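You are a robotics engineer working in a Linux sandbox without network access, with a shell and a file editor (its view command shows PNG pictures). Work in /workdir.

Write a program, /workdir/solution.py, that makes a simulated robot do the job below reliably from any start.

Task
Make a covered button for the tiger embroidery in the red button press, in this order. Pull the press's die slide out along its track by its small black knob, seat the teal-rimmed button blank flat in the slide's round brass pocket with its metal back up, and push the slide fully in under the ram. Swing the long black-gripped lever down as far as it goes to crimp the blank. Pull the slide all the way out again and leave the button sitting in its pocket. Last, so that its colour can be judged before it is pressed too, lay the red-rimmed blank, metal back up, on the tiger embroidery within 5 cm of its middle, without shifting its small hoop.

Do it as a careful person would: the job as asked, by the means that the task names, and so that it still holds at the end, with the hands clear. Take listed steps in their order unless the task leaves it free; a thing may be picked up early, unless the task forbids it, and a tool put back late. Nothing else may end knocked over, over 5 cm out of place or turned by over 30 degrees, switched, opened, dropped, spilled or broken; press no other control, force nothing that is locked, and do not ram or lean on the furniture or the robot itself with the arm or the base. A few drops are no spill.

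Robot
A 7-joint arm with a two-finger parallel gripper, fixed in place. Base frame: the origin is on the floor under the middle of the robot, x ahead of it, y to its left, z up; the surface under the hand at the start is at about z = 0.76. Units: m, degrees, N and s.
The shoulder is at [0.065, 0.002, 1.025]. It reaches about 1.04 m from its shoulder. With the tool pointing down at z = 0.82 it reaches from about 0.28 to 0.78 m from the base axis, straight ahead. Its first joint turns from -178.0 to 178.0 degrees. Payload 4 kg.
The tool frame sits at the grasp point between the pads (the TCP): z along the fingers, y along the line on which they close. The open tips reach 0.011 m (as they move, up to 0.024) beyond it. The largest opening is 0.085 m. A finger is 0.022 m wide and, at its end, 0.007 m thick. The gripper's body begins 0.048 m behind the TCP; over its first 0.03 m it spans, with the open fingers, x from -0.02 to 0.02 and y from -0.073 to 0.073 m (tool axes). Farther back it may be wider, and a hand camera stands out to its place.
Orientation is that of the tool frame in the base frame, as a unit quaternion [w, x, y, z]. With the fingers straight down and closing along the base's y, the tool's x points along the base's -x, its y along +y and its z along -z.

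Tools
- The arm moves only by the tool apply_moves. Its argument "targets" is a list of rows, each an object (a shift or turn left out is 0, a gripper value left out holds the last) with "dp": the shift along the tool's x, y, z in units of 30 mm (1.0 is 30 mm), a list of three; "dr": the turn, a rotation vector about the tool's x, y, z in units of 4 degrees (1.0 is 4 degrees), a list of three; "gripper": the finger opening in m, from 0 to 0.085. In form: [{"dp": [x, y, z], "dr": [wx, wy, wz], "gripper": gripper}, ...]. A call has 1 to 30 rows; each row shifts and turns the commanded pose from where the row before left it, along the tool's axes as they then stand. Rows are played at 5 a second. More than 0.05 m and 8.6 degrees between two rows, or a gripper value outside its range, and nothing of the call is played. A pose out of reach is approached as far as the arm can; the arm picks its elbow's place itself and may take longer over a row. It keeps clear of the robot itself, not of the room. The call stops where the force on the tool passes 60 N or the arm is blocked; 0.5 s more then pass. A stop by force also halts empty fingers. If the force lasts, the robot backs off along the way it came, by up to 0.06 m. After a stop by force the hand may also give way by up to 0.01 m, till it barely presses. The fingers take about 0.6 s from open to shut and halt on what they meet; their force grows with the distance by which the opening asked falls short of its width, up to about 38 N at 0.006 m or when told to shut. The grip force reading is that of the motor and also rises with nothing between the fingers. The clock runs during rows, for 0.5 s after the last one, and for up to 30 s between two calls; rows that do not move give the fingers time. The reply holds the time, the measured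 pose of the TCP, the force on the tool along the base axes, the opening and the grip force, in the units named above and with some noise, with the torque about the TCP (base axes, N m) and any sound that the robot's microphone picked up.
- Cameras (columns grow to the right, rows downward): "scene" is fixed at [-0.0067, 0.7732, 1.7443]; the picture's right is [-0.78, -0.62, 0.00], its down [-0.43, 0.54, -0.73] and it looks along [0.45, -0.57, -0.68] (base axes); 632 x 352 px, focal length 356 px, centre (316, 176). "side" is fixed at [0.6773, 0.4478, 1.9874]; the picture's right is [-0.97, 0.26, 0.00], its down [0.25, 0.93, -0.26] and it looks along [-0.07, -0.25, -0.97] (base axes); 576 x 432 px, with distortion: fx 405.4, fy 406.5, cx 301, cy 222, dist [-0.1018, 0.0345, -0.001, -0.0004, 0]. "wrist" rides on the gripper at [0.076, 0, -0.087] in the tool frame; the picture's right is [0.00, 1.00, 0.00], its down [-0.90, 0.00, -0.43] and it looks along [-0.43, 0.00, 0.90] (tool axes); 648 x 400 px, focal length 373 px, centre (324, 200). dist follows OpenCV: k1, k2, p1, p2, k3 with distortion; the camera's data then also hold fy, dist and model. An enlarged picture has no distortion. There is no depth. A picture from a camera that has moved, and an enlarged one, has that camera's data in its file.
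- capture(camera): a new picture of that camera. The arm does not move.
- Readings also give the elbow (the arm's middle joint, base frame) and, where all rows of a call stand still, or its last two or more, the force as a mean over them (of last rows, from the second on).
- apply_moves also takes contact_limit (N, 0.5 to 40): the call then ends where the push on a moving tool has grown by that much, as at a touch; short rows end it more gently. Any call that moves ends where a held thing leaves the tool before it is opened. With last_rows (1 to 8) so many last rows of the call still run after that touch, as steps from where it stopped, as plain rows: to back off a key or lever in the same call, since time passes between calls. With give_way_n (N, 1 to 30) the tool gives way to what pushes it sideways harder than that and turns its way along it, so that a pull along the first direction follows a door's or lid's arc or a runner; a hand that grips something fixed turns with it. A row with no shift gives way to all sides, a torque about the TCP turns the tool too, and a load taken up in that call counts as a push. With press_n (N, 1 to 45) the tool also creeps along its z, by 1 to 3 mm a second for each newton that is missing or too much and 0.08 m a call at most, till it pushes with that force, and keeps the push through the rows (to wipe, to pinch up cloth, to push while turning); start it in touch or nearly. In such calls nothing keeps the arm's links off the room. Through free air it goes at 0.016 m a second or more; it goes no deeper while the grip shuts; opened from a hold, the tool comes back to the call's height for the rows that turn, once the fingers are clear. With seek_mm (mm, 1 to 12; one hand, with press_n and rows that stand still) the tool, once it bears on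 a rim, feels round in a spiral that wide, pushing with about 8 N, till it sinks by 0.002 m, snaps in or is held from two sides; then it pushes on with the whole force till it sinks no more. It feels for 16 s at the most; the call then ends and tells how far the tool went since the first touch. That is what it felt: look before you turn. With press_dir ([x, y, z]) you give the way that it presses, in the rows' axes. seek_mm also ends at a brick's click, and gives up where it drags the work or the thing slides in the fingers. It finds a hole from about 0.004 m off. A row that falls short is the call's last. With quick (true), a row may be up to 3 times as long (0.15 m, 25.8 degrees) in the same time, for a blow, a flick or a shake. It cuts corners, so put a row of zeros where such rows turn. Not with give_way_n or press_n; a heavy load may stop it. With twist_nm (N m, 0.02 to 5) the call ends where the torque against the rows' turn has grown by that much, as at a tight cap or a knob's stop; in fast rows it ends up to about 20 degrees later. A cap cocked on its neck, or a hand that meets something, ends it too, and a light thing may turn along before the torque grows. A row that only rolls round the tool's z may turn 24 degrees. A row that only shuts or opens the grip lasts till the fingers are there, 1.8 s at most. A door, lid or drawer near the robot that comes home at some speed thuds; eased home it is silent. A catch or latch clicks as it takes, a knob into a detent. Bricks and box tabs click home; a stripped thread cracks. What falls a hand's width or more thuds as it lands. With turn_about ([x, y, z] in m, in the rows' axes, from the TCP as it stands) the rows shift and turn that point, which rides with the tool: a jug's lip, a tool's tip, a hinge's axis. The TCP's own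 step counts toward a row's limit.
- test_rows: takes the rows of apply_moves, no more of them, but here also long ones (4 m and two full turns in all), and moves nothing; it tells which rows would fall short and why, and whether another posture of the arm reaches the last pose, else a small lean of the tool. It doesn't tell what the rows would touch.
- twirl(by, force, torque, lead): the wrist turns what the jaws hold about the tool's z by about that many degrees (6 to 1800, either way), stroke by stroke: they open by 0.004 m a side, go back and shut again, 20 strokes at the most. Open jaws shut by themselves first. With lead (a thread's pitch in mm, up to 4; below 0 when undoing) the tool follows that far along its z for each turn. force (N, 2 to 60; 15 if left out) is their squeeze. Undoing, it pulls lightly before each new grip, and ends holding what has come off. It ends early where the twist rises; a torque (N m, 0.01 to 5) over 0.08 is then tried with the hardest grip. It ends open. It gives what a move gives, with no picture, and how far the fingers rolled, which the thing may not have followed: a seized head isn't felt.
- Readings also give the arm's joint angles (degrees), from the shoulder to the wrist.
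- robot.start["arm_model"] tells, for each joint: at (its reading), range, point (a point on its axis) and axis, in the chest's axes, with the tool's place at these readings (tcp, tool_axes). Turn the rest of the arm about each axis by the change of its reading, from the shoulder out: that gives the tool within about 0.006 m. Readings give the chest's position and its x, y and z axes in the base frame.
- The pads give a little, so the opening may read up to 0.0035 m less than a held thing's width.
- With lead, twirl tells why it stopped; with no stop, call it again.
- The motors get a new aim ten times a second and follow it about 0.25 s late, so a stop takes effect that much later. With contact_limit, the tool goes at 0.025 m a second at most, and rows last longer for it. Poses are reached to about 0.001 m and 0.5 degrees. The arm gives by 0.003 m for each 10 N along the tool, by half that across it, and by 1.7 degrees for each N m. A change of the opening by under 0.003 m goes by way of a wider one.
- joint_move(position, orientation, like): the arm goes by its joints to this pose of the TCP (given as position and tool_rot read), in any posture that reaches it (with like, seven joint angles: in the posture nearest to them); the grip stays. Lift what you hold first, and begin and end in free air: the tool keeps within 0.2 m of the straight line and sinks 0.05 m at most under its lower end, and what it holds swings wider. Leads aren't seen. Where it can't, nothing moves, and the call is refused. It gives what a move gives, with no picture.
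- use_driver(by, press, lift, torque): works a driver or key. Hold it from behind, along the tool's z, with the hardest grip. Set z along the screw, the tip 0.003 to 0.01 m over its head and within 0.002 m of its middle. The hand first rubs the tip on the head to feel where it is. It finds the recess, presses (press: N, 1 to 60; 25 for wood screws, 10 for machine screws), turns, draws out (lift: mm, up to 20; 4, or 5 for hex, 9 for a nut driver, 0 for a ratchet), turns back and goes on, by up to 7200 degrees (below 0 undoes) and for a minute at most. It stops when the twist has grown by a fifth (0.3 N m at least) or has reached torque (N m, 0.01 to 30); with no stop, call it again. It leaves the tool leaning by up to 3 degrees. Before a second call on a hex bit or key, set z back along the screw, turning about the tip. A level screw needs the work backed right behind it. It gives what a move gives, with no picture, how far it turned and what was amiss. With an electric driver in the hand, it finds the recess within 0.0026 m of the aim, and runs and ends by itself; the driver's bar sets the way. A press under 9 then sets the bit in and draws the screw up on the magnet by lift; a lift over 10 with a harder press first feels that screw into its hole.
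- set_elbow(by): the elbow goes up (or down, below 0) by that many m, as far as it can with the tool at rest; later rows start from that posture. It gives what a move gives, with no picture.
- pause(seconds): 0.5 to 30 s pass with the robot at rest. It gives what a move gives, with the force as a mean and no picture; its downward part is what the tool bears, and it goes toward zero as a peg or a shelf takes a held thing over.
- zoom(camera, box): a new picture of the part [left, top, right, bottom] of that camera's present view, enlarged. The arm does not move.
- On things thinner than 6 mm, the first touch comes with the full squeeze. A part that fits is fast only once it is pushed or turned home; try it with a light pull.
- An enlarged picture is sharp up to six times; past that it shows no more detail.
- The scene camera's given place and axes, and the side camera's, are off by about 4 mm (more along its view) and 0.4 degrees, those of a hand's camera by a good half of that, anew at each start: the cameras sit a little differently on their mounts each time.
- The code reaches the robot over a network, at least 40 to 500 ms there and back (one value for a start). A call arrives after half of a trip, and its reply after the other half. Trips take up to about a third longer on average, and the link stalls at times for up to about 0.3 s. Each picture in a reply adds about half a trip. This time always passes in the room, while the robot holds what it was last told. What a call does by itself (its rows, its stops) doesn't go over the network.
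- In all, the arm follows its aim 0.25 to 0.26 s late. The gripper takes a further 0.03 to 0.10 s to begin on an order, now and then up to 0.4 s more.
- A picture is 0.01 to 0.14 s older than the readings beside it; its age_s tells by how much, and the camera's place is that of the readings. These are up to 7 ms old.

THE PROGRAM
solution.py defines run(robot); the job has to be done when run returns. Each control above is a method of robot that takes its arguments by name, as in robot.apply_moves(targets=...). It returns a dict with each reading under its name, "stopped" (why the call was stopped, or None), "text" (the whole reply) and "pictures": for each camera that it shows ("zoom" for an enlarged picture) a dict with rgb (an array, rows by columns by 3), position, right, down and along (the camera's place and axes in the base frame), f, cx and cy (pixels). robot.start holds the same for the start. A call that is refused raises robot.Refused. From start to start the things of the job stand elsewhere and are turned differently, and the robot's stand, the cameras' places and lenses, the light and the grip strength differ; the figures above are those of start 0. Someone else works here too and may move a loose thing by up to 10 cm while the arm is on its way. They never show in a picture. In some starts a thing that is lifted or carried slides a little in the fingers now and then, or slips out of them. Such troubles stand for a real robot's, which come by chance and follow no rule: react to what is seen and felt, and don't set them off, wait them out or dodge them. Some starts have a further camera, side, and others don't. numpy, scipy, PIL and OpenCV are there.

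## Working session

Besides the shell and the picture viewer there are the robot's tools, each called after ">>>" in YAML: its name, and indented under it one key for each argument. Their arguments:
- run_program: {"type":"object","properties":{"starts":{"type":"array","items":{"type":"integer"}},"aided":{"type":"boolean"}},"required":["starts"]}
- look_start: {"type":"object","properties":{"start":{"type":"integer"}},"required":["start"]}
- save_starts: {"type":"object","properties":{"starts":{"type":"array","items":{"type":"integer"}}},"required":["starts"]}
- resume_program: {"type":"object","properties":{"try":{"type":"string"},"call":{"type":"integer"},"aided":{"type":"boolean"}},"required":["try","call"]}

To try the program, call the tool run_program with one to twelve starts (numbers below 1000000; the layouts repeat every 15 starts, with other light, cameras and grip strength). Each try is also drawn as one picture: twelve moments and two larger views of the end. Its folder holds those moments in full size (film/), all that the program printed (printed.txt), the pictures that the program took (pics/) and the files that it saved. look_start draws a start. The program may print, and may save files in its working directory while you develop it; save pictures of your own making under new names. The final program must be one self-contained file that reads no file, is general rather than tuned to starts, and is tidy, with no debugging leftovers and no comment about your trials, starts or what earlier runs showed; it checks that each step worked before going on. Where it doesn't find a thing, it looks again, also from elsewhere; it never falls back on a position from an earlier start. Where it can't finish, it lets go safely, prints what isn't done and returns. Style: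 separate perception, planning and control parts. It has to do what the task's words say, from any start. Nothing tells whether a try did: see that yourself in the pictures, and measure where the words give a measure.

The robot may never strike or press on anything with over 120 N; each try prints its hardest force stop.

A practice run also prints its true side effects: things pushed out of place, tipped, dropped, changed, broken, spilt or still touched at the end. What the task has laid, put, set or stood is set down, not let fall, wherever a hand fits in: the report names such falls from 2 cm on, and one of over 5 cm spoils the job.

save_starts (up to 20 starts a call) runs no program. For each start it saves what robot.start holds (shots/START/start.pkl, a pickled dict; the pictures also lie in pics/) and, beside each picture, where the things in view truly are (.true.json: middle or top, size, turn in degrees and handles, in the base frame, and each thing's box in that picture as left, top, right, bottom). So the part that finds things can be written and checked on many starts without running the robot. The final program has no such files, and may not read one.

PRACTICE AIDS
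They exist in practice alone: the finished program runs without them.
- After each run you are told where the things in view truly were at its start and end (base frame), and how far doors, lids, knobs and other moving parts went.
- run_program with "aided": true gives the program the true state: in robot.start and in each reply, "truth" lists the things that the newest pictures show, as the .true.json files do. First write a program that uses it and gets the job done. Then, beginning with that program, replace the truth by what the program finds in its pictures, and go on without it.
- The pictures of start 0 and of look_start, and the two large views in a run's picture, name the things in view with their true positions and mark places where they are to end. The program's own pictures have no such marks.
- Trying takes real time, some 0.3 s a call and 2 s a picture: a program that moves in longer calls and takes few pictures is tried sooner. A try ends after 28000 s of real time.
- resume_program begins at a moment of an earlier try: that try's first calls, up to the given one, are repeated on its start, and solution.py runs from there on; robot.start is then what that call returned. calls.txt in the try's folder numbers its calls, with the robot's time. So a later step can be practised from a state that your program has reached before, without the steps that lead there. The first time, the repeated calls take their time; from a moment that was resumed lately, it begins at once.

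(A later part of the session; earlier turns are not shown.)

>>> run_program:
  starts: [54,60,61,63]
  aided: true

```text
start 54: the program ran to its end; ended at 647 s after 307 calls; force stops 0; side effects: button blank red was dropped, not set down; button blank was let fall 8 cm into its place; picture: runs/030_start54/film.png
truly, at the start (base frame, m): die slide middle [0.849, 0.01, 0.78], slid to 0.0 (shut 0.0, open 0.08); button blank middle [0.473, 0.033, 0.767], turned -132.0 degrees; press die top [0.86, 0.01, 0.784], turned -90.0 degrees; press lever middle [0.887, -0.024, 0.984], turned to -0.0 degrees (shut 0.0, open 90.0); button blank middle [0.421, 0.3, 0.767], turned -4.0 degrees; tiger embroidery hoop middle [0.651, 0.576, 0.767], turned -37.0 degrees; winder crank middle [0.534, -0.03, 0.823], turned to 0.0 degrees (shut 0.0, open 360.0); winder chuck middle [0.565, 0.07, 0.806], turned to 0.0 degrees (shut 0.0, open 360.0)
truly, at the end (base frame, m): die slide middle [0.769, 0.01, 0.78], slid to 0.0798 (shut 0.0, open 0.08); button blank middle [0.78, 0.011, 0.793], turned 82.0 degrees; press die top [0.78, 0.01, 0.784], turned -90.0 degrees; press lever middle [0.887, -0.024, 0.984], turned to -0.0 degrees (shut 0.0, open 90.0); button blank middle [0.573, 0.28, 0.767], turned -68.0 degrees; tiger embroidery hoop middle [0.651, 0.576, 0.767], turned -37.0 degrees; floss cone middle [0.565, 0.18, 0.824], turned -90.0 degrees; practice hoop middle [0.602, 0.373, 0.765], turned -70.0 degrees; winder chuck middle [0.565, 0.07, 0.806], turned to 0.0 degrees (shut 0.0, open 360.0); empty spool middle [0.68, 0.195, 0.78], turned -90.0 degrees; empty spool middle [0.665, 0.15, 0.78], turned -90.0 degrees; practice hoop screw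 middle [0.679, 0.394, 0.765], turned to -0.0 degrees (shut -360.0, open 0.0); floss bobbin middle [0.755, 0.295, 0.763], turned -105.0 degrees; floss bobbin middle [0.75, 0.35, 0.763], turned -65.0 degrees; button blank middle [0.745, 0.16, 0.767], turned -10.0 degrees; winder crank middle [0.534, -0.03, 0.823], turned to 0.0 degrees (shut 0.0, open 360.0)
truly, parts that move: die slide slides from 0 (shut) to 80 (open) mm: 0 at the start, 0 to 80 on the way, 79.8 at the end; press lever turns from 0 (shut) to 90 (open) degrees: -0 at the start, -0 to 84.5 on the way, -0 at the end; winder crank turns from 0 (shut) to 360 (open) degrees: 0 at the start, 0 to 0 on the way, 0 at the end; winder chuck turns from 0 (shut) to 360 (open) degrees: 0 at the start, 0 to 0 on the way, 0 at the end; press ram slides from -1 (shut) to 31 (open) mm: 0 at the start, 0 to 28.1 on the way, 0 at the end; bobbin box lid turns from 0 (shut) to 100 (open) degrees: -0 at the start, -0 to -0 on the way, -0 at the end; practice hoop screw turns from -360 (shut) to 0 (open) degrees: 0 at the start, 0 to 0 on the way, -0 at the end
Setback (seat the teal blank in the pocket): forced drop.
Setback (seat the teal blank in the pocket): forced drop.
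Setback (lay the red blank on the embroidery): forced drop.
Setback (lay the red blank on the embroidery): the fingers missed the red blank.
Setback (lay the red blank on the embroidery): the fingers met something beside the blank.
Setback (lay the red blank on the embroidery): the fingers missed the red blank.
Setback (lay the red blank on the embroidery): the fingers met something beside the blank.
Setback (lay the red blank on the embroidery): the fingers missed the red blank.
Not done: lay the red blank on the embroidery.

start 60: the program ran to its end; ended at 518 s after 273 calls; force stops 0; side effects: button blank teal on the floor; button blank teal was dropped, not set down; press lever was not taken as far as it goes; picture: runs/030_start60/film.png
truly, at the start (base frame, m): die slide middle [0.849, 0.01, 0.78], slid to 0.0 (shut 0.0, open 0.08); button blank middle [0.306, 0.126, 0.767], turned 133.0 degrees; press die top [0.86, 0.01, 0.784], turned -90.0 degrees; press lever middle [0.887, -0.024, 0.984], turned to -0.0 degrees (shut 0.0, open 90.0); button blank middle [0.365, 0.408, 0.767], turned 71.0 degrees; tiger embroidery hoop middle [0.613, 0.565, 0.767], turned 10.0 degrees; winder crank middle [0.534, -0.03, 0.823], turned to 0.0 degrees (shut 0.0, open 360.0); winder chuck middle [0.565, 0.07, 0.806], turned to 0.0 degrees (shut 0.0, open 360.0)
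truly, at the end (base frame, m): die slide middle [0.769, 0.01, 0.78], slid to 0.08 (shut 0.0, open 0.08); button blank middle [0.211, -0.036, 0.002], turned -95.0 degrees; press die top [0.78, 0.01, 0.784], turned -90.0 degrees; press lever middle [0.887, -0.024, 0.984], turned to -0.0 degrees (shut 0.0, open 90.0); button blank middle [0.365, 0.408, 0.767], turned 71.0 degrees; tiger embroidery hoop middle [0.613, 0.565, 0.767], turned 10.0 degrees
truly, parts that move: die slide slides from 0 (shut) to 80 (open) mm: 0 at the start, 0 to 80 on the way, 80 at the end; press lever turns from 0 (shut) to 90 (open) degrees: -0 at the start, -0 to -0 on the way, -0 at the end; winder crank turns from 0 (shut) to 360 (open) degrees: 0 at the start, 0 to 0 on the way, 0 at the end; winder chuck turns from 0 (shut) to 360 (open) degrees: 0 at the start, 0 to 0 on the way, 0 at the end; press ram slides from -1 (shut) to 31 (open) mm: 0 at the start, 0 to 0 on the way, 0 at the end; bobbin box lid turns from 0 (shut) to 100 (open) degrees: -0 at the start, -0 to -0 on the way, -0 at the end; hoop thumb screw turns from -360 (shut) to 360 (open) degrees: -0 at the start, -0 to -0 on the way, -0 at the end; practice hoop screw turns from -360 (shut) to 0 (open) degrees: 0 at the start, 0 to 0 on the way, 0 at the end
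Setback (seat the teal blank in the pocket): forced drop.
Setback (seat the teal blank in the pocket): the teal blank is not to be seen.
Setback (seat the teal blank in the pocket): the teal blank is not to be seen.
Setback (seat the teal blank in the pocket): joint_move was refused (it found no way there; nothing moved).
Setback (seat the teal blank in the pocket): the teal blank is not to be seen.
Setback (seat the teal blank in the pocket): the teal blank is not to be seen.
Not done: seat the teal blank in the pocket.
Not done: push the slide in.
Not done: crimp the blank.
Not done: pull the slide out again.
Not done: lay the red blank on the embroidery.

start 61: the program ran to its end; ended at 760 s after 359 calls; force stops 0; side effects: none; picture: runs/030_start61/film.png
truly, at the start (base frame, m): die slide middle [0.799, -0.19, 0.78], slid to 0.0 (shut 0.0, open 0.08); button blank middle [0.354, -0.164, 0.767], turned -90.0 degrees; press die top [0.81, -0.19, 0.784], turned -90.0 degrees; press lever middle [0.837, -0.224, 0.984], turned to -0.0 degrees (shut 0.0, open 90.0); button blank middle [0.394, 0.126, 0.767], turned -161.0 degrees; tiger embroidery hoop middle [0.614, 0.552, 0.767], turned -90.0 degrees; floss cone middle [0.515, -0.02, 0.824], turned -90.0 degrees
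truly, at the end (base frame, m): die slide middle [0.719, -0.19, 0.78], slid to 0.08 (shut 0.0, open 0.08); button blank middle [0.729, -0.19, 0.793], turned -158.0 degrees; press die top [0.73, -0.19, 0.784], turned -90.0 degrees; press lever middle [0.837, -0.224, 0.984], turned to -0.0 degrees (shut 0.0, open 90.0); button blank middle [0.598, 0.531, 0.779], turned 25.0 degrees; tiger embroidery hoop middle [0.614, 0.551, 0.767], turned -90.0 degrees; parked thread middle [0.579, 0.5, 0.772]; parked thread middle [0.577, 0.503, 0.772]; parked thread middle [0.581, 0.5, 0.772]; parked thread middle [0.645, 0.53, 0.772]; parked thread middle [0.644, 0.517, 0.77]; parked thread middle [0.594, 0.584, 0.776]; parked thread middle [0.554, 0.568, 0.771]; parked thread middle [0.655, 0.509, 0.769]; parked thread middle [0.589, 0.587, 0.773]; parked thread middle [0.656, 0.558, 0.772]
truly, parts that move: die slide slides from 0 (shut) to 80 (open) mm: 0 at the start, 0 to 80 on the way, 80 at the end; press lever turns from 0 (shut) to 90 (open) degrees: -0 at the start, -0 to 84.6 on the way, -0 at the end; press ram slides from -1 (shut) to 31 (open) mm: 0 at the start, 0 to 28.2 on the way, 0 at the end; winder crank turns from 0 (shut) to 360 (open) degrees: 0 at the start, 0 to 0 on the way, 0 at the end; winder chuck turns from 0 (shut) to 360 (open) degrees: 0 at the start, 0 to 0 on the way, 0 at the end; practice hoop screw turns from -360 (shut) to 0 (open) degrees: 0 at the start, 0 to 0 on the way, 0 at the end; hoop thumb screw turns from -360 (shut) to 360 (open) degrees: -0 at the start, -0 to -0 on the way, -0 at the end
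Setback (pull the slide out): the slide is not at the end of its track.
Setback (seat the teal blank in the pocket): forced drop.
Setback (seat the teal blank in the pocket): forced drop.
Setback (lay the red blank on the embroidery): forced drop.
Setback (lay the red blank on the embroidery): forced drop.
Setback (lay the red blank on the embroidery): joint_move was refused (it found no way there; nothing moved).

start 63: the program ran to its end; ended at 378 s after 216 calls; force stops 0; side effects: button blank teal on the floor; button blank teal was dropped, not set down; press lever was not taken as far as it goes; picture: runs/030_start63/film.png
truly, at the start (base frame, m): die slide middle [0.466, -0.735, 0.78], slid to 0.0 (shut 0.0, open 0.08); button blank middle [0.14, -0.305, 0.767], turned 88.0 degrees; press die top [0.474, -0.742, 0.784], turned -135.0 degrees; press lever middle [0.469, -0.785, 0.984], turned to -0.0 degrees (shut 0.0, open 90.0); button blank middle [0.322, -0.309, 0.767], turned -68.0 degrees; tiger embroidery hoop middle [0.687, 0.019, 0.767], turned 12.0 degrees; winder crank middle [0.215, -0.54, 0.823], turned to 0.0 degrees (shut 0.0, open 360.0); winder chuck middle [0.308, -0.491, 0.806], turned to 0.0 degrees (shut 0.0, open 360.0); floss cone middle [0.385, -0.414, 0.824], turned -135.0 degrees
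truly, at the end (base frame, m): die slide middle [0.41, -0.678, 0.78], slid to 0.08 (shut 0.0, open 0.08); button blank middle [0.192, -0.562, 0.007], turned -104.0 degrees; press die top [0.417, -0.686, 0.784], turned -135.0 degrees; press lever middle [0.469, -0.785, 0.984], turned to -0.0 degrees (shut 0.0, open 90.0); button blank middle [0.322, -0.309, 0.767], turned -68.0 degrees; tiger embroidery hoop middle [0.687, 0.019, 0.767], turned 12.0 degrees
truly, parts that move: die slide slides from 0 (shut) to 80 (open) mm: 0 at the start, 0 to 80 on the way, 80 at the end; press lever turns from 0 (shut) to 90 (open) degrees: -0 at the start, -0 to -0 on the way, -0 at the end; winder crank turns from 0 (shut) to 360 (open) degrees: 0 at the start, 0 to 0 on the way, 0 at the end; winder chuck turns from 0 (shut) to 360 (open) degrees: 0 at the start, 0 to 0 on the way, 0 at the end; press ram slides from -1 (shut) to 31 (open) mm: 0 at the start, 0 to 0 on the way, 0 at the end; hoop thumb screw turns from -360 (shut) to 360 (open) degrees: -0 at the start, -0 to -0 on the way, -0 at the end; practice hoop screw turns from -360 (shut) to 0 (open) degrees: 0 at the start, 0 to 0 on the way, 0 at the end
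Setback (seat the teal blank in the pocket): forced drop.
Setback (seat the teal blank in the pocket): joint_move was refused (it found no way there; nothing moved).
Setback (seat the teal blank in the pocket): joint_move was refused (it found no way there; nothing moved).
Setback (seat the teal blank in the pocket): the teal blank is not to be seen.
Setback (seat the teal blank in the pocket): joint_move was refused (it found no way there; nothing moved).
Setback (seat the teal blank in the pocket): the teal blank is not to be seen.
Not done: seat the teal blank in the pocket.
Not done: push the slide in.
Not done: crimp the blank.
Not done: pull the slide out again.
Not done: lay the red blank on the embroidery.
```

```bash
cd /workdir && ls && wc -l src/* && ls runs | tail -20 && cat build.py
```

```text
build.py
dev
mont.py
pics
runs
shots
solution.py
src
start0
summ.py
   83 src/a_head.py
  103 src/b_shapes.py
  322 src/c_see.py
   94 src/d_kin.py
   86 src/e_route.py
  172 src/f_poses.py
  112 src/g_control.py
  415 src/h_job.py
 1387 total
019_start44
019_start45
019_start46
019_start47
019_start48
019_start52
020_start48
021_start48
022_start48
023_start48
024_start48
025_start48
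026_start48
027_start48
028_start48
029_start47
030_start54
030_start60
030_start61
030_start63
import sys,glob
s=''.join(open(f).read() for f in sorted(glob.glob('/workdir/src/[a-z]_*.py')))
for f in sys.argv[1:]: s+=open('/workdir/dev/'+f+'.py').read()
open('/workdir/solution.py','w').write(s); compile(s,'solution.py','exec'); print(len(s.splitlines()),'lines')
```

```bash
cd /workdir && cat src/a_head.py src/b_shapes.py src/c_see.py
```

```text
"""Make a covered button in the button press, then lay a second blank on the tiger embroidery.

Parts: geometry and the shapes of the things, perception (pictures in, places out),
planning (places in, poses and postures out), control (the robot's calls), and the job.
Lengths are in metres, angles in degrees, and places in the base frame unless said otherwise.
"""
from collections import namedtuple
from contextlib import suppress
from functools import partial

import cv2
import numpy as np
from scipy import ndimage
from scipy.optimize import least_squares
from scipy.spatial.transform import Rotation

# ======================================================================================
# Geometry
# ======================================================================================

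UP = np.array([0.0, 0.0, 1.0])
Pose = namedtuple("Pose", "p R")


class JobError(Exception):
    """A step could not be done."""


def turn(axis, degrees):
    return Rotation.from_euler(axis, degrees, degrees=True).as_matrix()


def turn_between(first, second):
    """The rotation vector, in degrees and in the first frame's axes, that leads to the second."""
    return Rotation.from_matrix(first.T @ second).as_rotvec(degrees=True)


def wrap(degrees):
    return (degrees + 180.0) % 360.0 - 180.0


def azimuth(p):
    return float(np.degrees(np.arctan2(p[1], p[0])))


def level(degrees):
    """The horizontal unit vector with this azimuth."""
    return turn("z", degrees)[:, 0]


def tool_axes(heading, tilt):
    """Fingers down, leaning by tilt towards heading and closing across it; the camera trails behind."""
    return turn("z", heading) @ turn("y", -tilt) @ np.diag([-1.0, 1.0, -1.0])


def heading_of(R):
    return wrap(azimuth(R[:, 1]) - 90.0)


def shifted(pose, by):
    return Pose(pose.p + by, pose.R)


def backed_off(pose, distance):
    return shifted(pose, -distance * pose.R[:, 2])


def at_height(pose, z):
    return Pose(np.array([pose.p[0], pose.p[1], z]), pose.R)


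def subdivide(start, poses, step, turn_step):
    """The poses along straight lines from start through the given ones, in limited steps."""
    out = []
    for goal in poses:
        spin = turn_between(start.R, goal.R)
        count = max(1, int(np.ceil(max(np.linalg.norm(goal.p - start.p) / step,
                                       np.linalg.norm(spin) / turn_step) - 1e-9)))
        for part in np.arange(1, count + 1) / count:
            out.append(Pose(start.p + part * (goal.p - start.p),
                            start.R @ Rotation.from_rotvec(part * spin, degrees=True).as_matrix()))
        start = goal
    return out


def grid(centre, half, step):
    """A level square of points; its rows follow x and its columns y."""
    ticks = np.arange(-round(half / step), round(half / step) + 1) * step
    return centre + np.stack([*np.meshgrid(ticks, ticks, indexing="ij"), np.zeros((len(ticks),) * 2)], -1)


def apart(first, second):
    """The horizontal distance between two places."""
    return float(np.linalg.norm((first - second)[:2]))


# ======================================================================================
# The shapes of the things
# ======================================================================================

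TABLE_Z = 0.76

BLANK_RADIUS = 0.01435
BACK_RADIUS = 0.01033       # the blank's metal back
BACK_HEIGHT = 0.009
HOOP_RADIUS = 0.052
HOOP_HEIGHT = 0.012

# The embroidery, from the middle of its hoop. Loose threads lie all over it, except on the tiger's tail.
FLOWER_RADIUS = 0.028
TAIL_RADIUS = 0.020
TAIL_ANGLE = 86.0           # from the pink flower

# The press, in its own frame.
BOLTS = np.array([[x, y, 0.0155] for x in (-0.120, 0.0692) for y in (-0.045, 0.045)])
SLIDE_FRONT, SLIDE_BACK, SLIDE_TOP = -0.0522, 0.025, 0.023
SLIDE_TRAVEL = 0.080
KNOB = np.array([-0.040, 0.0, 0.038])
KNOB_WIDTH = 0.016
POCKET_FLOOR, POCKET_RIM = 0.025, 0.031
LEVER_PIVOT = np.array([0.022, -0.034, 0.125])
LEVER_REST = -2.7           # its lean from upright, towards the front
LEVER_GRIP = 0.168          # from the pivot to where it is held
LEVER_WIDTH = 0.0235
LEVER_TOP = 0.31

# The hand, in the tool frame.
FINGER_CORNER = np.array([0.011, 0.0, 0.0233])      # the fingertips' trailing corner round a blank
CAMERA_PLACE = np.array([0.076, 0.0, -0.087])
CAMERA_PITCH = 25.5
HAND_BOXES = [((-0.013, 0.013), (0.021, 0.030), (0.020, 0.005)),        # one half of it, half open
              ((-0.013, 0.013), (0.021, 0.040), (0.005, -0.015)),
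              ((-0.020, 0.020), (0.021, 0.060), (-0.020, -0.045)),
              ((-0.035, 0.035), (0.030, 0.075), (-0.050, -0.090)),
              ((0.050, 0.100), (0.010, 0.050), (-0.070, -0.090))]
WRIST_BOXES = [((-0.050, 0.050), (0.010, 0.050), (-0.130, -0.330))]


def floor_under(place, hoop=None):
    """The point below a place on the table, or on the embroidery if the hoop is there."""
    in_hoop = hoop is not None and apart(place, hoop) < HOOP_RADIUS
    return np.array([place[0], place[1], TABLE_Z + HOOP_HEIGHT * in_hoop])


class Press(namedtuple("Press", "origin heading")):
    """The press's frame: the origin is on the table under the ram, and x runs in along the track."""

    def at(self, local):
        return self.origin + np.asarray(local) @ turn("z", self.heading).T

    def pocket(self, travel):
        """The middle of the pocket's floor, with the slide this far out."""
        return self.at([-travel, 0.0, POCKET_FLOOR])

    def covers(self, place):
        """Whether a place is on the press's plate, or right beside it."""
        x, y, _ = (place - self.origin) @ turn("z", self.heading)
        return -0.15 < x < 0.09 and abs(y) < 0.07

    def from_lever(self, place):
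        return apart(place, self.at(LEVER_PIVOT * [1, 0, 1]))


class Blank(namedtuple("Blank", "back normal")):
    """A blank, by the middle of its metal back and the way that faces."""

    @property
    def foot(self):
        return self.back - BACK_HEIGHT * self.normal

    @property
    def tilt(self):
        return float(np.degrees(np.arccos(np.clip(self.normal[2], -1.0, 1.0))))

    @property
    def askew(self):
        """Whether it leans on something or lies upturned."""
        return self.tilt > 20.0

    def held_by(self, tool):
        """The same blank in a tool's frame."""
        return Blank(tool.R.T @ (self.back - tool.p), tool.R.T @ self.normal)

    def carried_to(self, tool):
        """The inverse of held_by."""
        return Blank(tool.p + tool.R @ self.back, tool.R @ self.normal)


# ======================================================================================
# Perception
# ======================================================================================

MOUNT_SPREAD = np.array([0.002, 0.002, 0.003, 0.25, 0.25, 0.25])


class Camera(namedtuple("Camera", "position axes f centre")):
    """A pinhole camera; the columns of axes are its right, down and along."""

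    def depth(self, points):
        return (points - self.position) @ self.axes[:, 2]

    def project(self, points):
        local = (points - self.position) @ self.axes
        return self.centre + self.f * local[..., :2] / np.maximum(local[..., 2:], 1e-6)

    def hit(self, pixels, point, normal=UP):
        """Where the rays of pixels meet a plane."""
        flat = (pixels - self.centre) / self.f
        rays = np.concatenate([flat, np.ones_like(flat[..., :1])], -1) @ self.axes.T
        return self.position + rays * ((point - self.position) @ normal / (rays @ normal))[..., None]

    def remounted(self, mount):
        """The camera shifted by mount[:3] and turned by mount[3:], in its own axes."""
        return self._replace(position=self.position + self.axes @ mount[:3],
                             axes=self.axes @ Rotation.from_rotvec(mount[3:], degrees=True).as_matrix())


class View:
    """A picture with its camera. Tints are log ratios of colours, which light and shade hardly change."""

    def __init__(self, picture, mount):
        axes = Rotation.from_matrix(np.array([picture["right"], picture["down"], picture["along"]]).T)
        self.stated = Camera(np.array(picture["position"]), axes.as_matrix(), picture["f"],
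                             np.array([picture["cx"], picture["cy"]]) - 0.5)
        self.camera = self.stated.remounted(mount)
        self.rgb = picture["rgb"].astype(np.float32)
        self.size = np.array(self.rgb.shape[1::-1])
        self.light = np.log(self.rgb.mean(2) + 8.0)
        r, g, b = np.moveaxis(np.log(self.rgb + 8.0), 2, 0)
        self.tint = {"teal": g - r, "yellow": g - b, "brown": r - b, "red": r - g - np.maximum(g - b, 0.0)}

    def shows(self, points):
        pixels = self.camera.project(points)
        return ((pixels >= 0) & (pixels <= self.size - 1)).all(-1)

    def sample(self, image, points):
        """An image of this view, read where a table of points appears."""
        return read(image, self.camera.project(points))

    def plane(self, z, step):
        """A grid on a level plane that spans about what the picture shows."""
        middle = self.camera.hit(self.size / 2, z * UP)
        return grid(middle, 0.55 * self.size[0] * self.camera.depth(middle) / self.camera.f, step)


def read(image, pixels):
    u, v = np.moveaxis(np.clip(pixels, -1e4, 1e4).astype(np.float32), -1, 0)
    return cv2.remap(image, u, v, cv2.INTER_LINEAR, borderMode=cv2.BORDER_REPLICATE)


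def mean_over(mask):
    return (mask / mask.sum()).astype(np.float32)


def ring_excess(image, step, ring, other, sectors):
    """By how much a ring round each pixel exceeds another ring, sector by sector, the least first."""
    x, y, _ = np.moveaxis(grid(np.zeros(3), np.max([ring, other]), step), 2, 0)
    radius, sector = np.hypot(x, y), np.floor(np.arctan2(y, x) / (2 * np.pi) * sectors) % sectors
    excess = []
    for number in range(sectors):
        first, second = (mean_over((sector == number) & (radius >= low) & (radius <= high))
                         for low, high in (ring, other))
        excess.append(cv2.filter2D(image, -1, first - second))
    return np.sort(excess, 0)


def peaks(scores, points, least):
    """The points at the local maxima above a score, the best first."""
    top = (scores == ndimage.maximum_filter(scores, 15)) & (scores > least)
    return list(points[top][np.argsort(-scores[top])])


def plate_pattern(heading, step):
    """Weights that favour a red plate with rails and a slide on it, and nothing red around."""
    points = grid(np.zeros(3), 0.16, step) @ turn("z", heading)
    x, y = points[..., 0], np.abs(points[..., 1])
    plate = (x > -0.135) & (x < 0.030) & (y < 0.055)
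    rails = plate & (x > -0.127) & (np.abs(y - 0.031) < 0.0035)
    slide = plate & (x > SLIDE_FRONT) & (y < 0.0275)
    border = (x > -0.150) & (x < 0.030) & (y < 0.070) & ~plate
    return mean_over(plate & ~rails & ~slide) - (mean_over(rails) + mean_over(slide) + mean_over(border)) / 3


def match_press(view, near, reach, headings, step):
    """The press whose plate fits the picture best, or None if none fits."""
    points = grid(np.array([near[0], near[1], TABLE_Z + BOLTS[0, 2]]), reach + 0.16, step)
    red = np.clip(2 * view.sample(view.tint["red"], points) - 0.2, 0, 1) * view.shows(points)
    best, press = 0.5, None
    for heading in headings:
        pattern = plate_pattern(heading, step)
        scores = cv2.matchTemplate(red.astype(np.float32), pattern, cv2.TM_CCORR)
        row, column = np.add(np.unravel_index(scores.argmax(), scores.shape), len(pattern) // 2)
        if scores.max() > best:
            best, press = scores.max(), Press(np.array([*points[row, column, :2], TABLE_Z]), float(heading))
    return press


def spot_press(view):
    """The press, roughly, in a picture from high up; or None."""
    red = cv2.morphologyEx((view.tint["red"] > 0.35).astype(np.uint8), cv2.MORPH_CLOSE, np.ones((5, 5)))
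    count, _, stats, middles = cv2.connectedComponentsWithStats(red)
    if count < 2:
        return None
    near = view.camera.hit(middles[1 + stats[1:, cv2.CC_STAT_AREA].argmax()], TABLE_Z * UP)
    return match_press(view, near, 0.14, np.arange(-180, 180, 3), 0.003)


def find_bolts(view, press, reach):
    """(camera, bolt's number, pixel) for each bolt head that shows within reach of its place."""
    step = 0.0005
    radius = np.linalg.norm(grid(np.zeros(3), 0.007, step), axis=2)
    head, collar = radius < 0.003, (radius > 0.005) & (radius < 0.007)
    found = []
    for number, bolt in enumerate(press.at(BOLTS)):
        points = grid(bolt, 0.007 + reach, step)
        red = np.maximum(view.sample(view.tint["red"], points), 0)
        scores = cv2.matchTemplate(red, mean_over(collar) - mean_over(head), cv2.TM_CCORR)
        row, column = np.unravel_index(scores.argmax(), scores.shape)
        window = np.s_[row:row + len(radius), column:column + len(radius)]
        red, points = red[window], points[window]
        plate, metal = np.median(red[collar]), np.median(red[head])
        if (view.shows(points).all() and plate - metal > 0.3
                and np.percentile(red[collar], 25) > (plate + metal) / 2):
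            weights = np.clip(((plate - red) / (plate - metal) - 0.3) / 0.4, 0, 1) * (radius < 0.0053)
            found.append((view.stated, number, view.camera.project(np.tensordot(mean_over(weights), points))))
    return found


def fit_press(press, sightings):
    """The press, and the error of the camera's mount, that explain all sightings of the bolts."""
    def unpack(x):
        return Press(x[:3], x[3]), x[4:] * MOUNT_SPREAD

    def misfit(x):
        guess, mount = unpack(x)
        bolts = guess.at(BOLTS)
        errors = [(camera.remounted(mount).project(bolts[number]) - pixel) / 0.4
                  for camera, number, pixel in sightings]
        return np.concatenate([*errors, x[4:], [(x[2] - TABLE_Z) / 0.0003]])

    return unpack(least_squares(misfit, np.r_[press.origin, press.heading, np.zeros(6)], loss="soft_l1",
                                f_scale=2.0, x_scale=[0.001] * 3 + [1.0] * 7).x)


def slide_travel(view, press):
    """How far the slide is out, from its ends against the red plate; None if they don't show."""
    x, lanes = np.arange(-0.145, 0.04, 0.0002), np.r_[-21:-14, 15:22] / 1000.0
    points = press.at(np.stack(np.broadcast_arrays(x[:, None], lanes, SLIDE_TOP), -1))
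    red = np.median(np.clip(view.sample(view.tint["red"], points), 0.1, 0.6), 1)
    rise = 30 * ndimage.gaussian_filter1d(red, 6, order=1) * view.shows(points).all(1)
    travels = np.arange(-0.005, SLIDE_TRAVEL + 0.005, 0.0001)
    front, back = -np.interp(SLIDE_FRONT - travels, x, rise), np.interp(SLIDE_BACK - travels, x, rise)
    rough = travels[(front + back).argmax()]
    edge = (back if rough > SLIDE_TRAVEL / 2 else front) * (np.abs(travels - rough) < 0.005)
    return float(travels[edge.argmax()]) if edge.max() > 0.3 else None


def spot_hoop(view):
    """The middle of the small hoop's cloth, from its wooden ring; or None."""
    step, ring = 0.002, HOOP_RADIUS + np.array([-0.002, 0.002])
    points = view.plane(TABLE_Z + HOOP_HEIGHT, step)
    brown = view.sample(view.tint["brown"], points)
    inner, outer = (ring_excess(brown, step, ring, ring + gap, 12)[2:6].mean(0) for gap in (-0.007, 0.008))
    found = peaks(np.minimum(inner, outer) * view.shows(points), points, 0.08)
    return found[0] if found else None


def spot_tail(view, hoop):
    """The place of the tiger's tail in a hoop, going by the pink flower; the hoop's middle if that is hidden."""
    angles = np.arange(0.0, 360.0, 2.0)
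    around = np.array([level(angle) for angle in angles])
    points = hoop + (FLOWER_RADIUS + np.linspace(-0.003, 0.003, 7))[:, None, None] * around
    pink = ndimage.uniform_filter1d(view.sample(view.tint["red"], points).mean(0), 11, mode="wrap")
    if pink.max() < np.median(pink) + 0.2:
        return hoop
    return hoop + TAIL_RADIUS * level(angles[pink.argmax()] + TAIL_ANGLE)


def spot_blanks(view, colour):
    """Places on the table that may hold a blank of this colour: small dark rings, the likeliest first."""
    step, rim, around, inside = 0.0015, (0.011, 0.014), (0.017, 0.021), (0.003, 0.008)
    points = view.plane(TABLE_Z + BACK_HEIGHT, step)
    dark = -view.sample(view.light, points)
    ring = np.minimum(ring_excess(dark, step, rim, around, 8)[:4].mean(0),
                      2 * ring_excess(dark, step, rim, inside, 8)[:4].mean(0))
    tinted = ring_excess(view.sample(view.tint[colour], points), step, rim, around, 8)[:6].mean(0)
    return peaks(np.minimum(ring, 5 * tinted) * view.shows(points), points, 0.15)


def spot_faces(view, colour):
    """Places on the table that may hold an upturned blank: small discs of this colour, the likeliest first."""
    step = 0.0015
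    points = view.plane(TABLE_Z + BACK_HEIGHT, step)
    excess = ring_excess(view.sample(view.tint[colour], points), step, (0.003, 0.011), (0.018, 0.022), 8)
    return peaks(excess[:4].mean(0) * view.shows(points), points, 0.4)


def back_outlines(view, colour, size, dark):
    """The outlines of the metal backs, about size pixels in radius, that a coloured or dark rim encloses."""
    tint, bright = (cv2.GaussianBlur(image, (0, 0), size / 30) for image in (view.tint[colour], view.rgb.max(2)))
    rims = ((tint > 0.3) | (bright < dark)).astype(np.uint8)
    contours, tree = cv2.findContours(rims, cv2.RETR_CCOMP, cv2.CHAIN_APPROX_NONE)
    metal = view.rgb[..., 0 if colour == "teal" else 1]
    steps = np.linspace(-1, 1, 41) * max(2.5, 0.08 * size)
    for contour, links in zip(contours, tree[0] if contours else []):
        if links[3] < 0 or len(contour) < 20:
            continue
        middle, lengths, _ = cv2.fitEllipse(contour)
        points = contour[np.linspace(0, len(contour), 60, endpoint=False).astype(int), 0].astype(float)
        outward = (points - middle) / np.linalg.norm(points - middle, axis=1, keepdims=True)
        if (0.7 < max(lengths) / (2 * size) < 1.4 and cv2.contourArea(contour) > 0.7 * np.prod(lengths)
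                and np.mean(read(tint, (middle + 1.15 * (points - middle))[None]) > 0.3) > 0.3):
            profiles = read(metal, points[:, None] + steps[:, None] * outward[:, None])
            inner, outer = profiles[:, :4].mean(1, keepdims=True), profiles[:, -4:].mean(1, keepdims=True)
            share = np.clip((profiles - outer) / np.maximum(inner - outer, 1.0), 0, 1).mean(1)
            yield points + (steps[0] + share * np.ptp(steps))[:, None] * outward


def fit_back(camera, outline, near):
    """The blank whose back comes nearest to having this outline, and how badly it fits."""
    def unpack(x):
        return Blank(x[:3], Rotation.from_rotvec([*x[3:], 0.0], degrees=True).apply(UP))

    def misfit(x):
        blank = unpack(x)
        radii = np.linalg.norm(camera.hit(outline, *blank) - blank.back, axis=1)
        return np.r_[(radii - BACK_RADIUS) / 0.0002, x[3:] / 10.0]

    fit = least_squares(misfit, np.r_[camera.hit(outline.mean(0), near), 0.0, 0.0],
                        x_scale=[0.001] * 3 + [1.0] * 2, loss="soft_l1")
    return unpack(fit.x), np.percentile(np.abs(fit.fun), 70)


def find_blank(view, colour, near):
    """The blank of this colour, metal back up, in an enlarged picture round a place; or None."""
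    size = view.camera.f * BACK_RADIUS / view.camera.depth(near)
    fits = [fit_back(view.camera, outline, near)
            for dark in (24, 50, 90, 140)       # glare on the metal turns the rim beside it grey
            for outline in back_outlines(view, colour, size, dark)]
    blank, misfit = min(fits, key=lambda fit: fit[1], default=(None, np.inf))
    return blank if misfit < 2.2 and abs(blank.back[2] - near[2]) < 0.06 else None


def find_face(view, colour, floor):
    """The blank of this colour, lying upturned, in an enlarged picture round a point of the floor; or None."""
    step = 0.0005
    points = grid(floor + BACK_HEIGHT / 2 * UP, 0.035, step)
    depth = step * depth_in(view.sample(view.tint[colour], points) > 0.3)
    core = points[depth > depth.max() - 2 * step]
    if abs(depth.max() - BLANK_RADIUS) > 0.0022 or np.ptp(core, axis=0).max() > 0.012:
        return None
    return Blank(core.mean(0) - BACK_HEIGHT / 2 * UP, -UP)


def at_level(view, blank, z):
    """The blank moved along its line of sight to a known height of its back."""
    return blank._replace(back=view.camera.hit(view.camera.project(blank.back), z * UP))


def grounded(view, blank, hoop, margin):
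    """The blank put on the table or the embroidery, unless it shows higher than that by more than a margin."""
    z = floor_under(blank.back, hoop)[2] + BACK_HEIGHT + 0.006 * blank.askew
    if blank.back[2] > z + margin:
        return blank
    return at_level(view, blank, z)._replace(normal=blank.normal if blank.askew else UP)


def is_crimped(view, blank):
    """Whether a level blank's rim is smooth; a loose one is pleated, so its brightness ripples."""
    angles = np.linspace(0, 2 * np.pi, 120, endpoint=False)
    around = np.stack([np.cos(angles), np.sin(angles), 0 * angles], -1)
    light = view.sample(view.light, blank.back + np.linspace(0.0115, 0.0128, 5)[:, None, None] * around)
    return np.linalg.norm(np.fft.rfft(light.mean(0))[5:20]) / len(angles) < 0.028


def table_tints(view, place):
    """The table's colour around a thing."""
    points = grid(place, 0.04, 0.004)
    return {name: np.median(view.sample(view.tint[name], points)) for name in ("teal", "yellow")}


def bare_table(view, tints):
    """The mask of a picture's smooth parts that have the table's colour."""
    stain = np.hypot(*(cv2.GaussianBlur(view.tint[name], (0, 0), 1.0) - tint for name, tint in tints.items()))
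    edges = ndimage.gaussian_gradient_magnitude(view.light, 1.0)
    return (stain < 0.13) & (edges < 0.04) & (view.light > np.log(50.0))


def depth_in(mask):
    """How many pixels each pixel lies inside a mask; below 0 outside."""
    return (ndimage.distance_transform_edt(mask) - ndimage.distance_transform_edt(~mask)).astype(np.float32)


class FreeSpace:
    """The room round a blank. A point is in free air if some picture shows the bare table behind it."""

    def __init__(self, view, blank, overviews):
        tints = table_tints(view, blank.foot)
        pixels = np.stack(np.meshgrid(*map(np.arange, view.size)), -1)
        own = np.linalg.norm(view.camera.hit(pixels, blank.back) - blank.back, axis=2) < BLANK_RADIUS + 0.003
        self.maps = [(view, depth_in(~(bare_table(view, tints) | own)))]
        self.maps += [(far, depth_in(~bare_table(far, tints)) + 4.0) for far in overviews]

    def intrusion(self, points):
        """How deep each point may lie in something; below 0, how far it is clear."""
        return np.min([np.where(view.shows(points),
                                view.sample(depths, points[None])[0] * view.camera.depth(points) / view.camera.f,
                                np.inf) for view, depths in self.maps], 0)
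```

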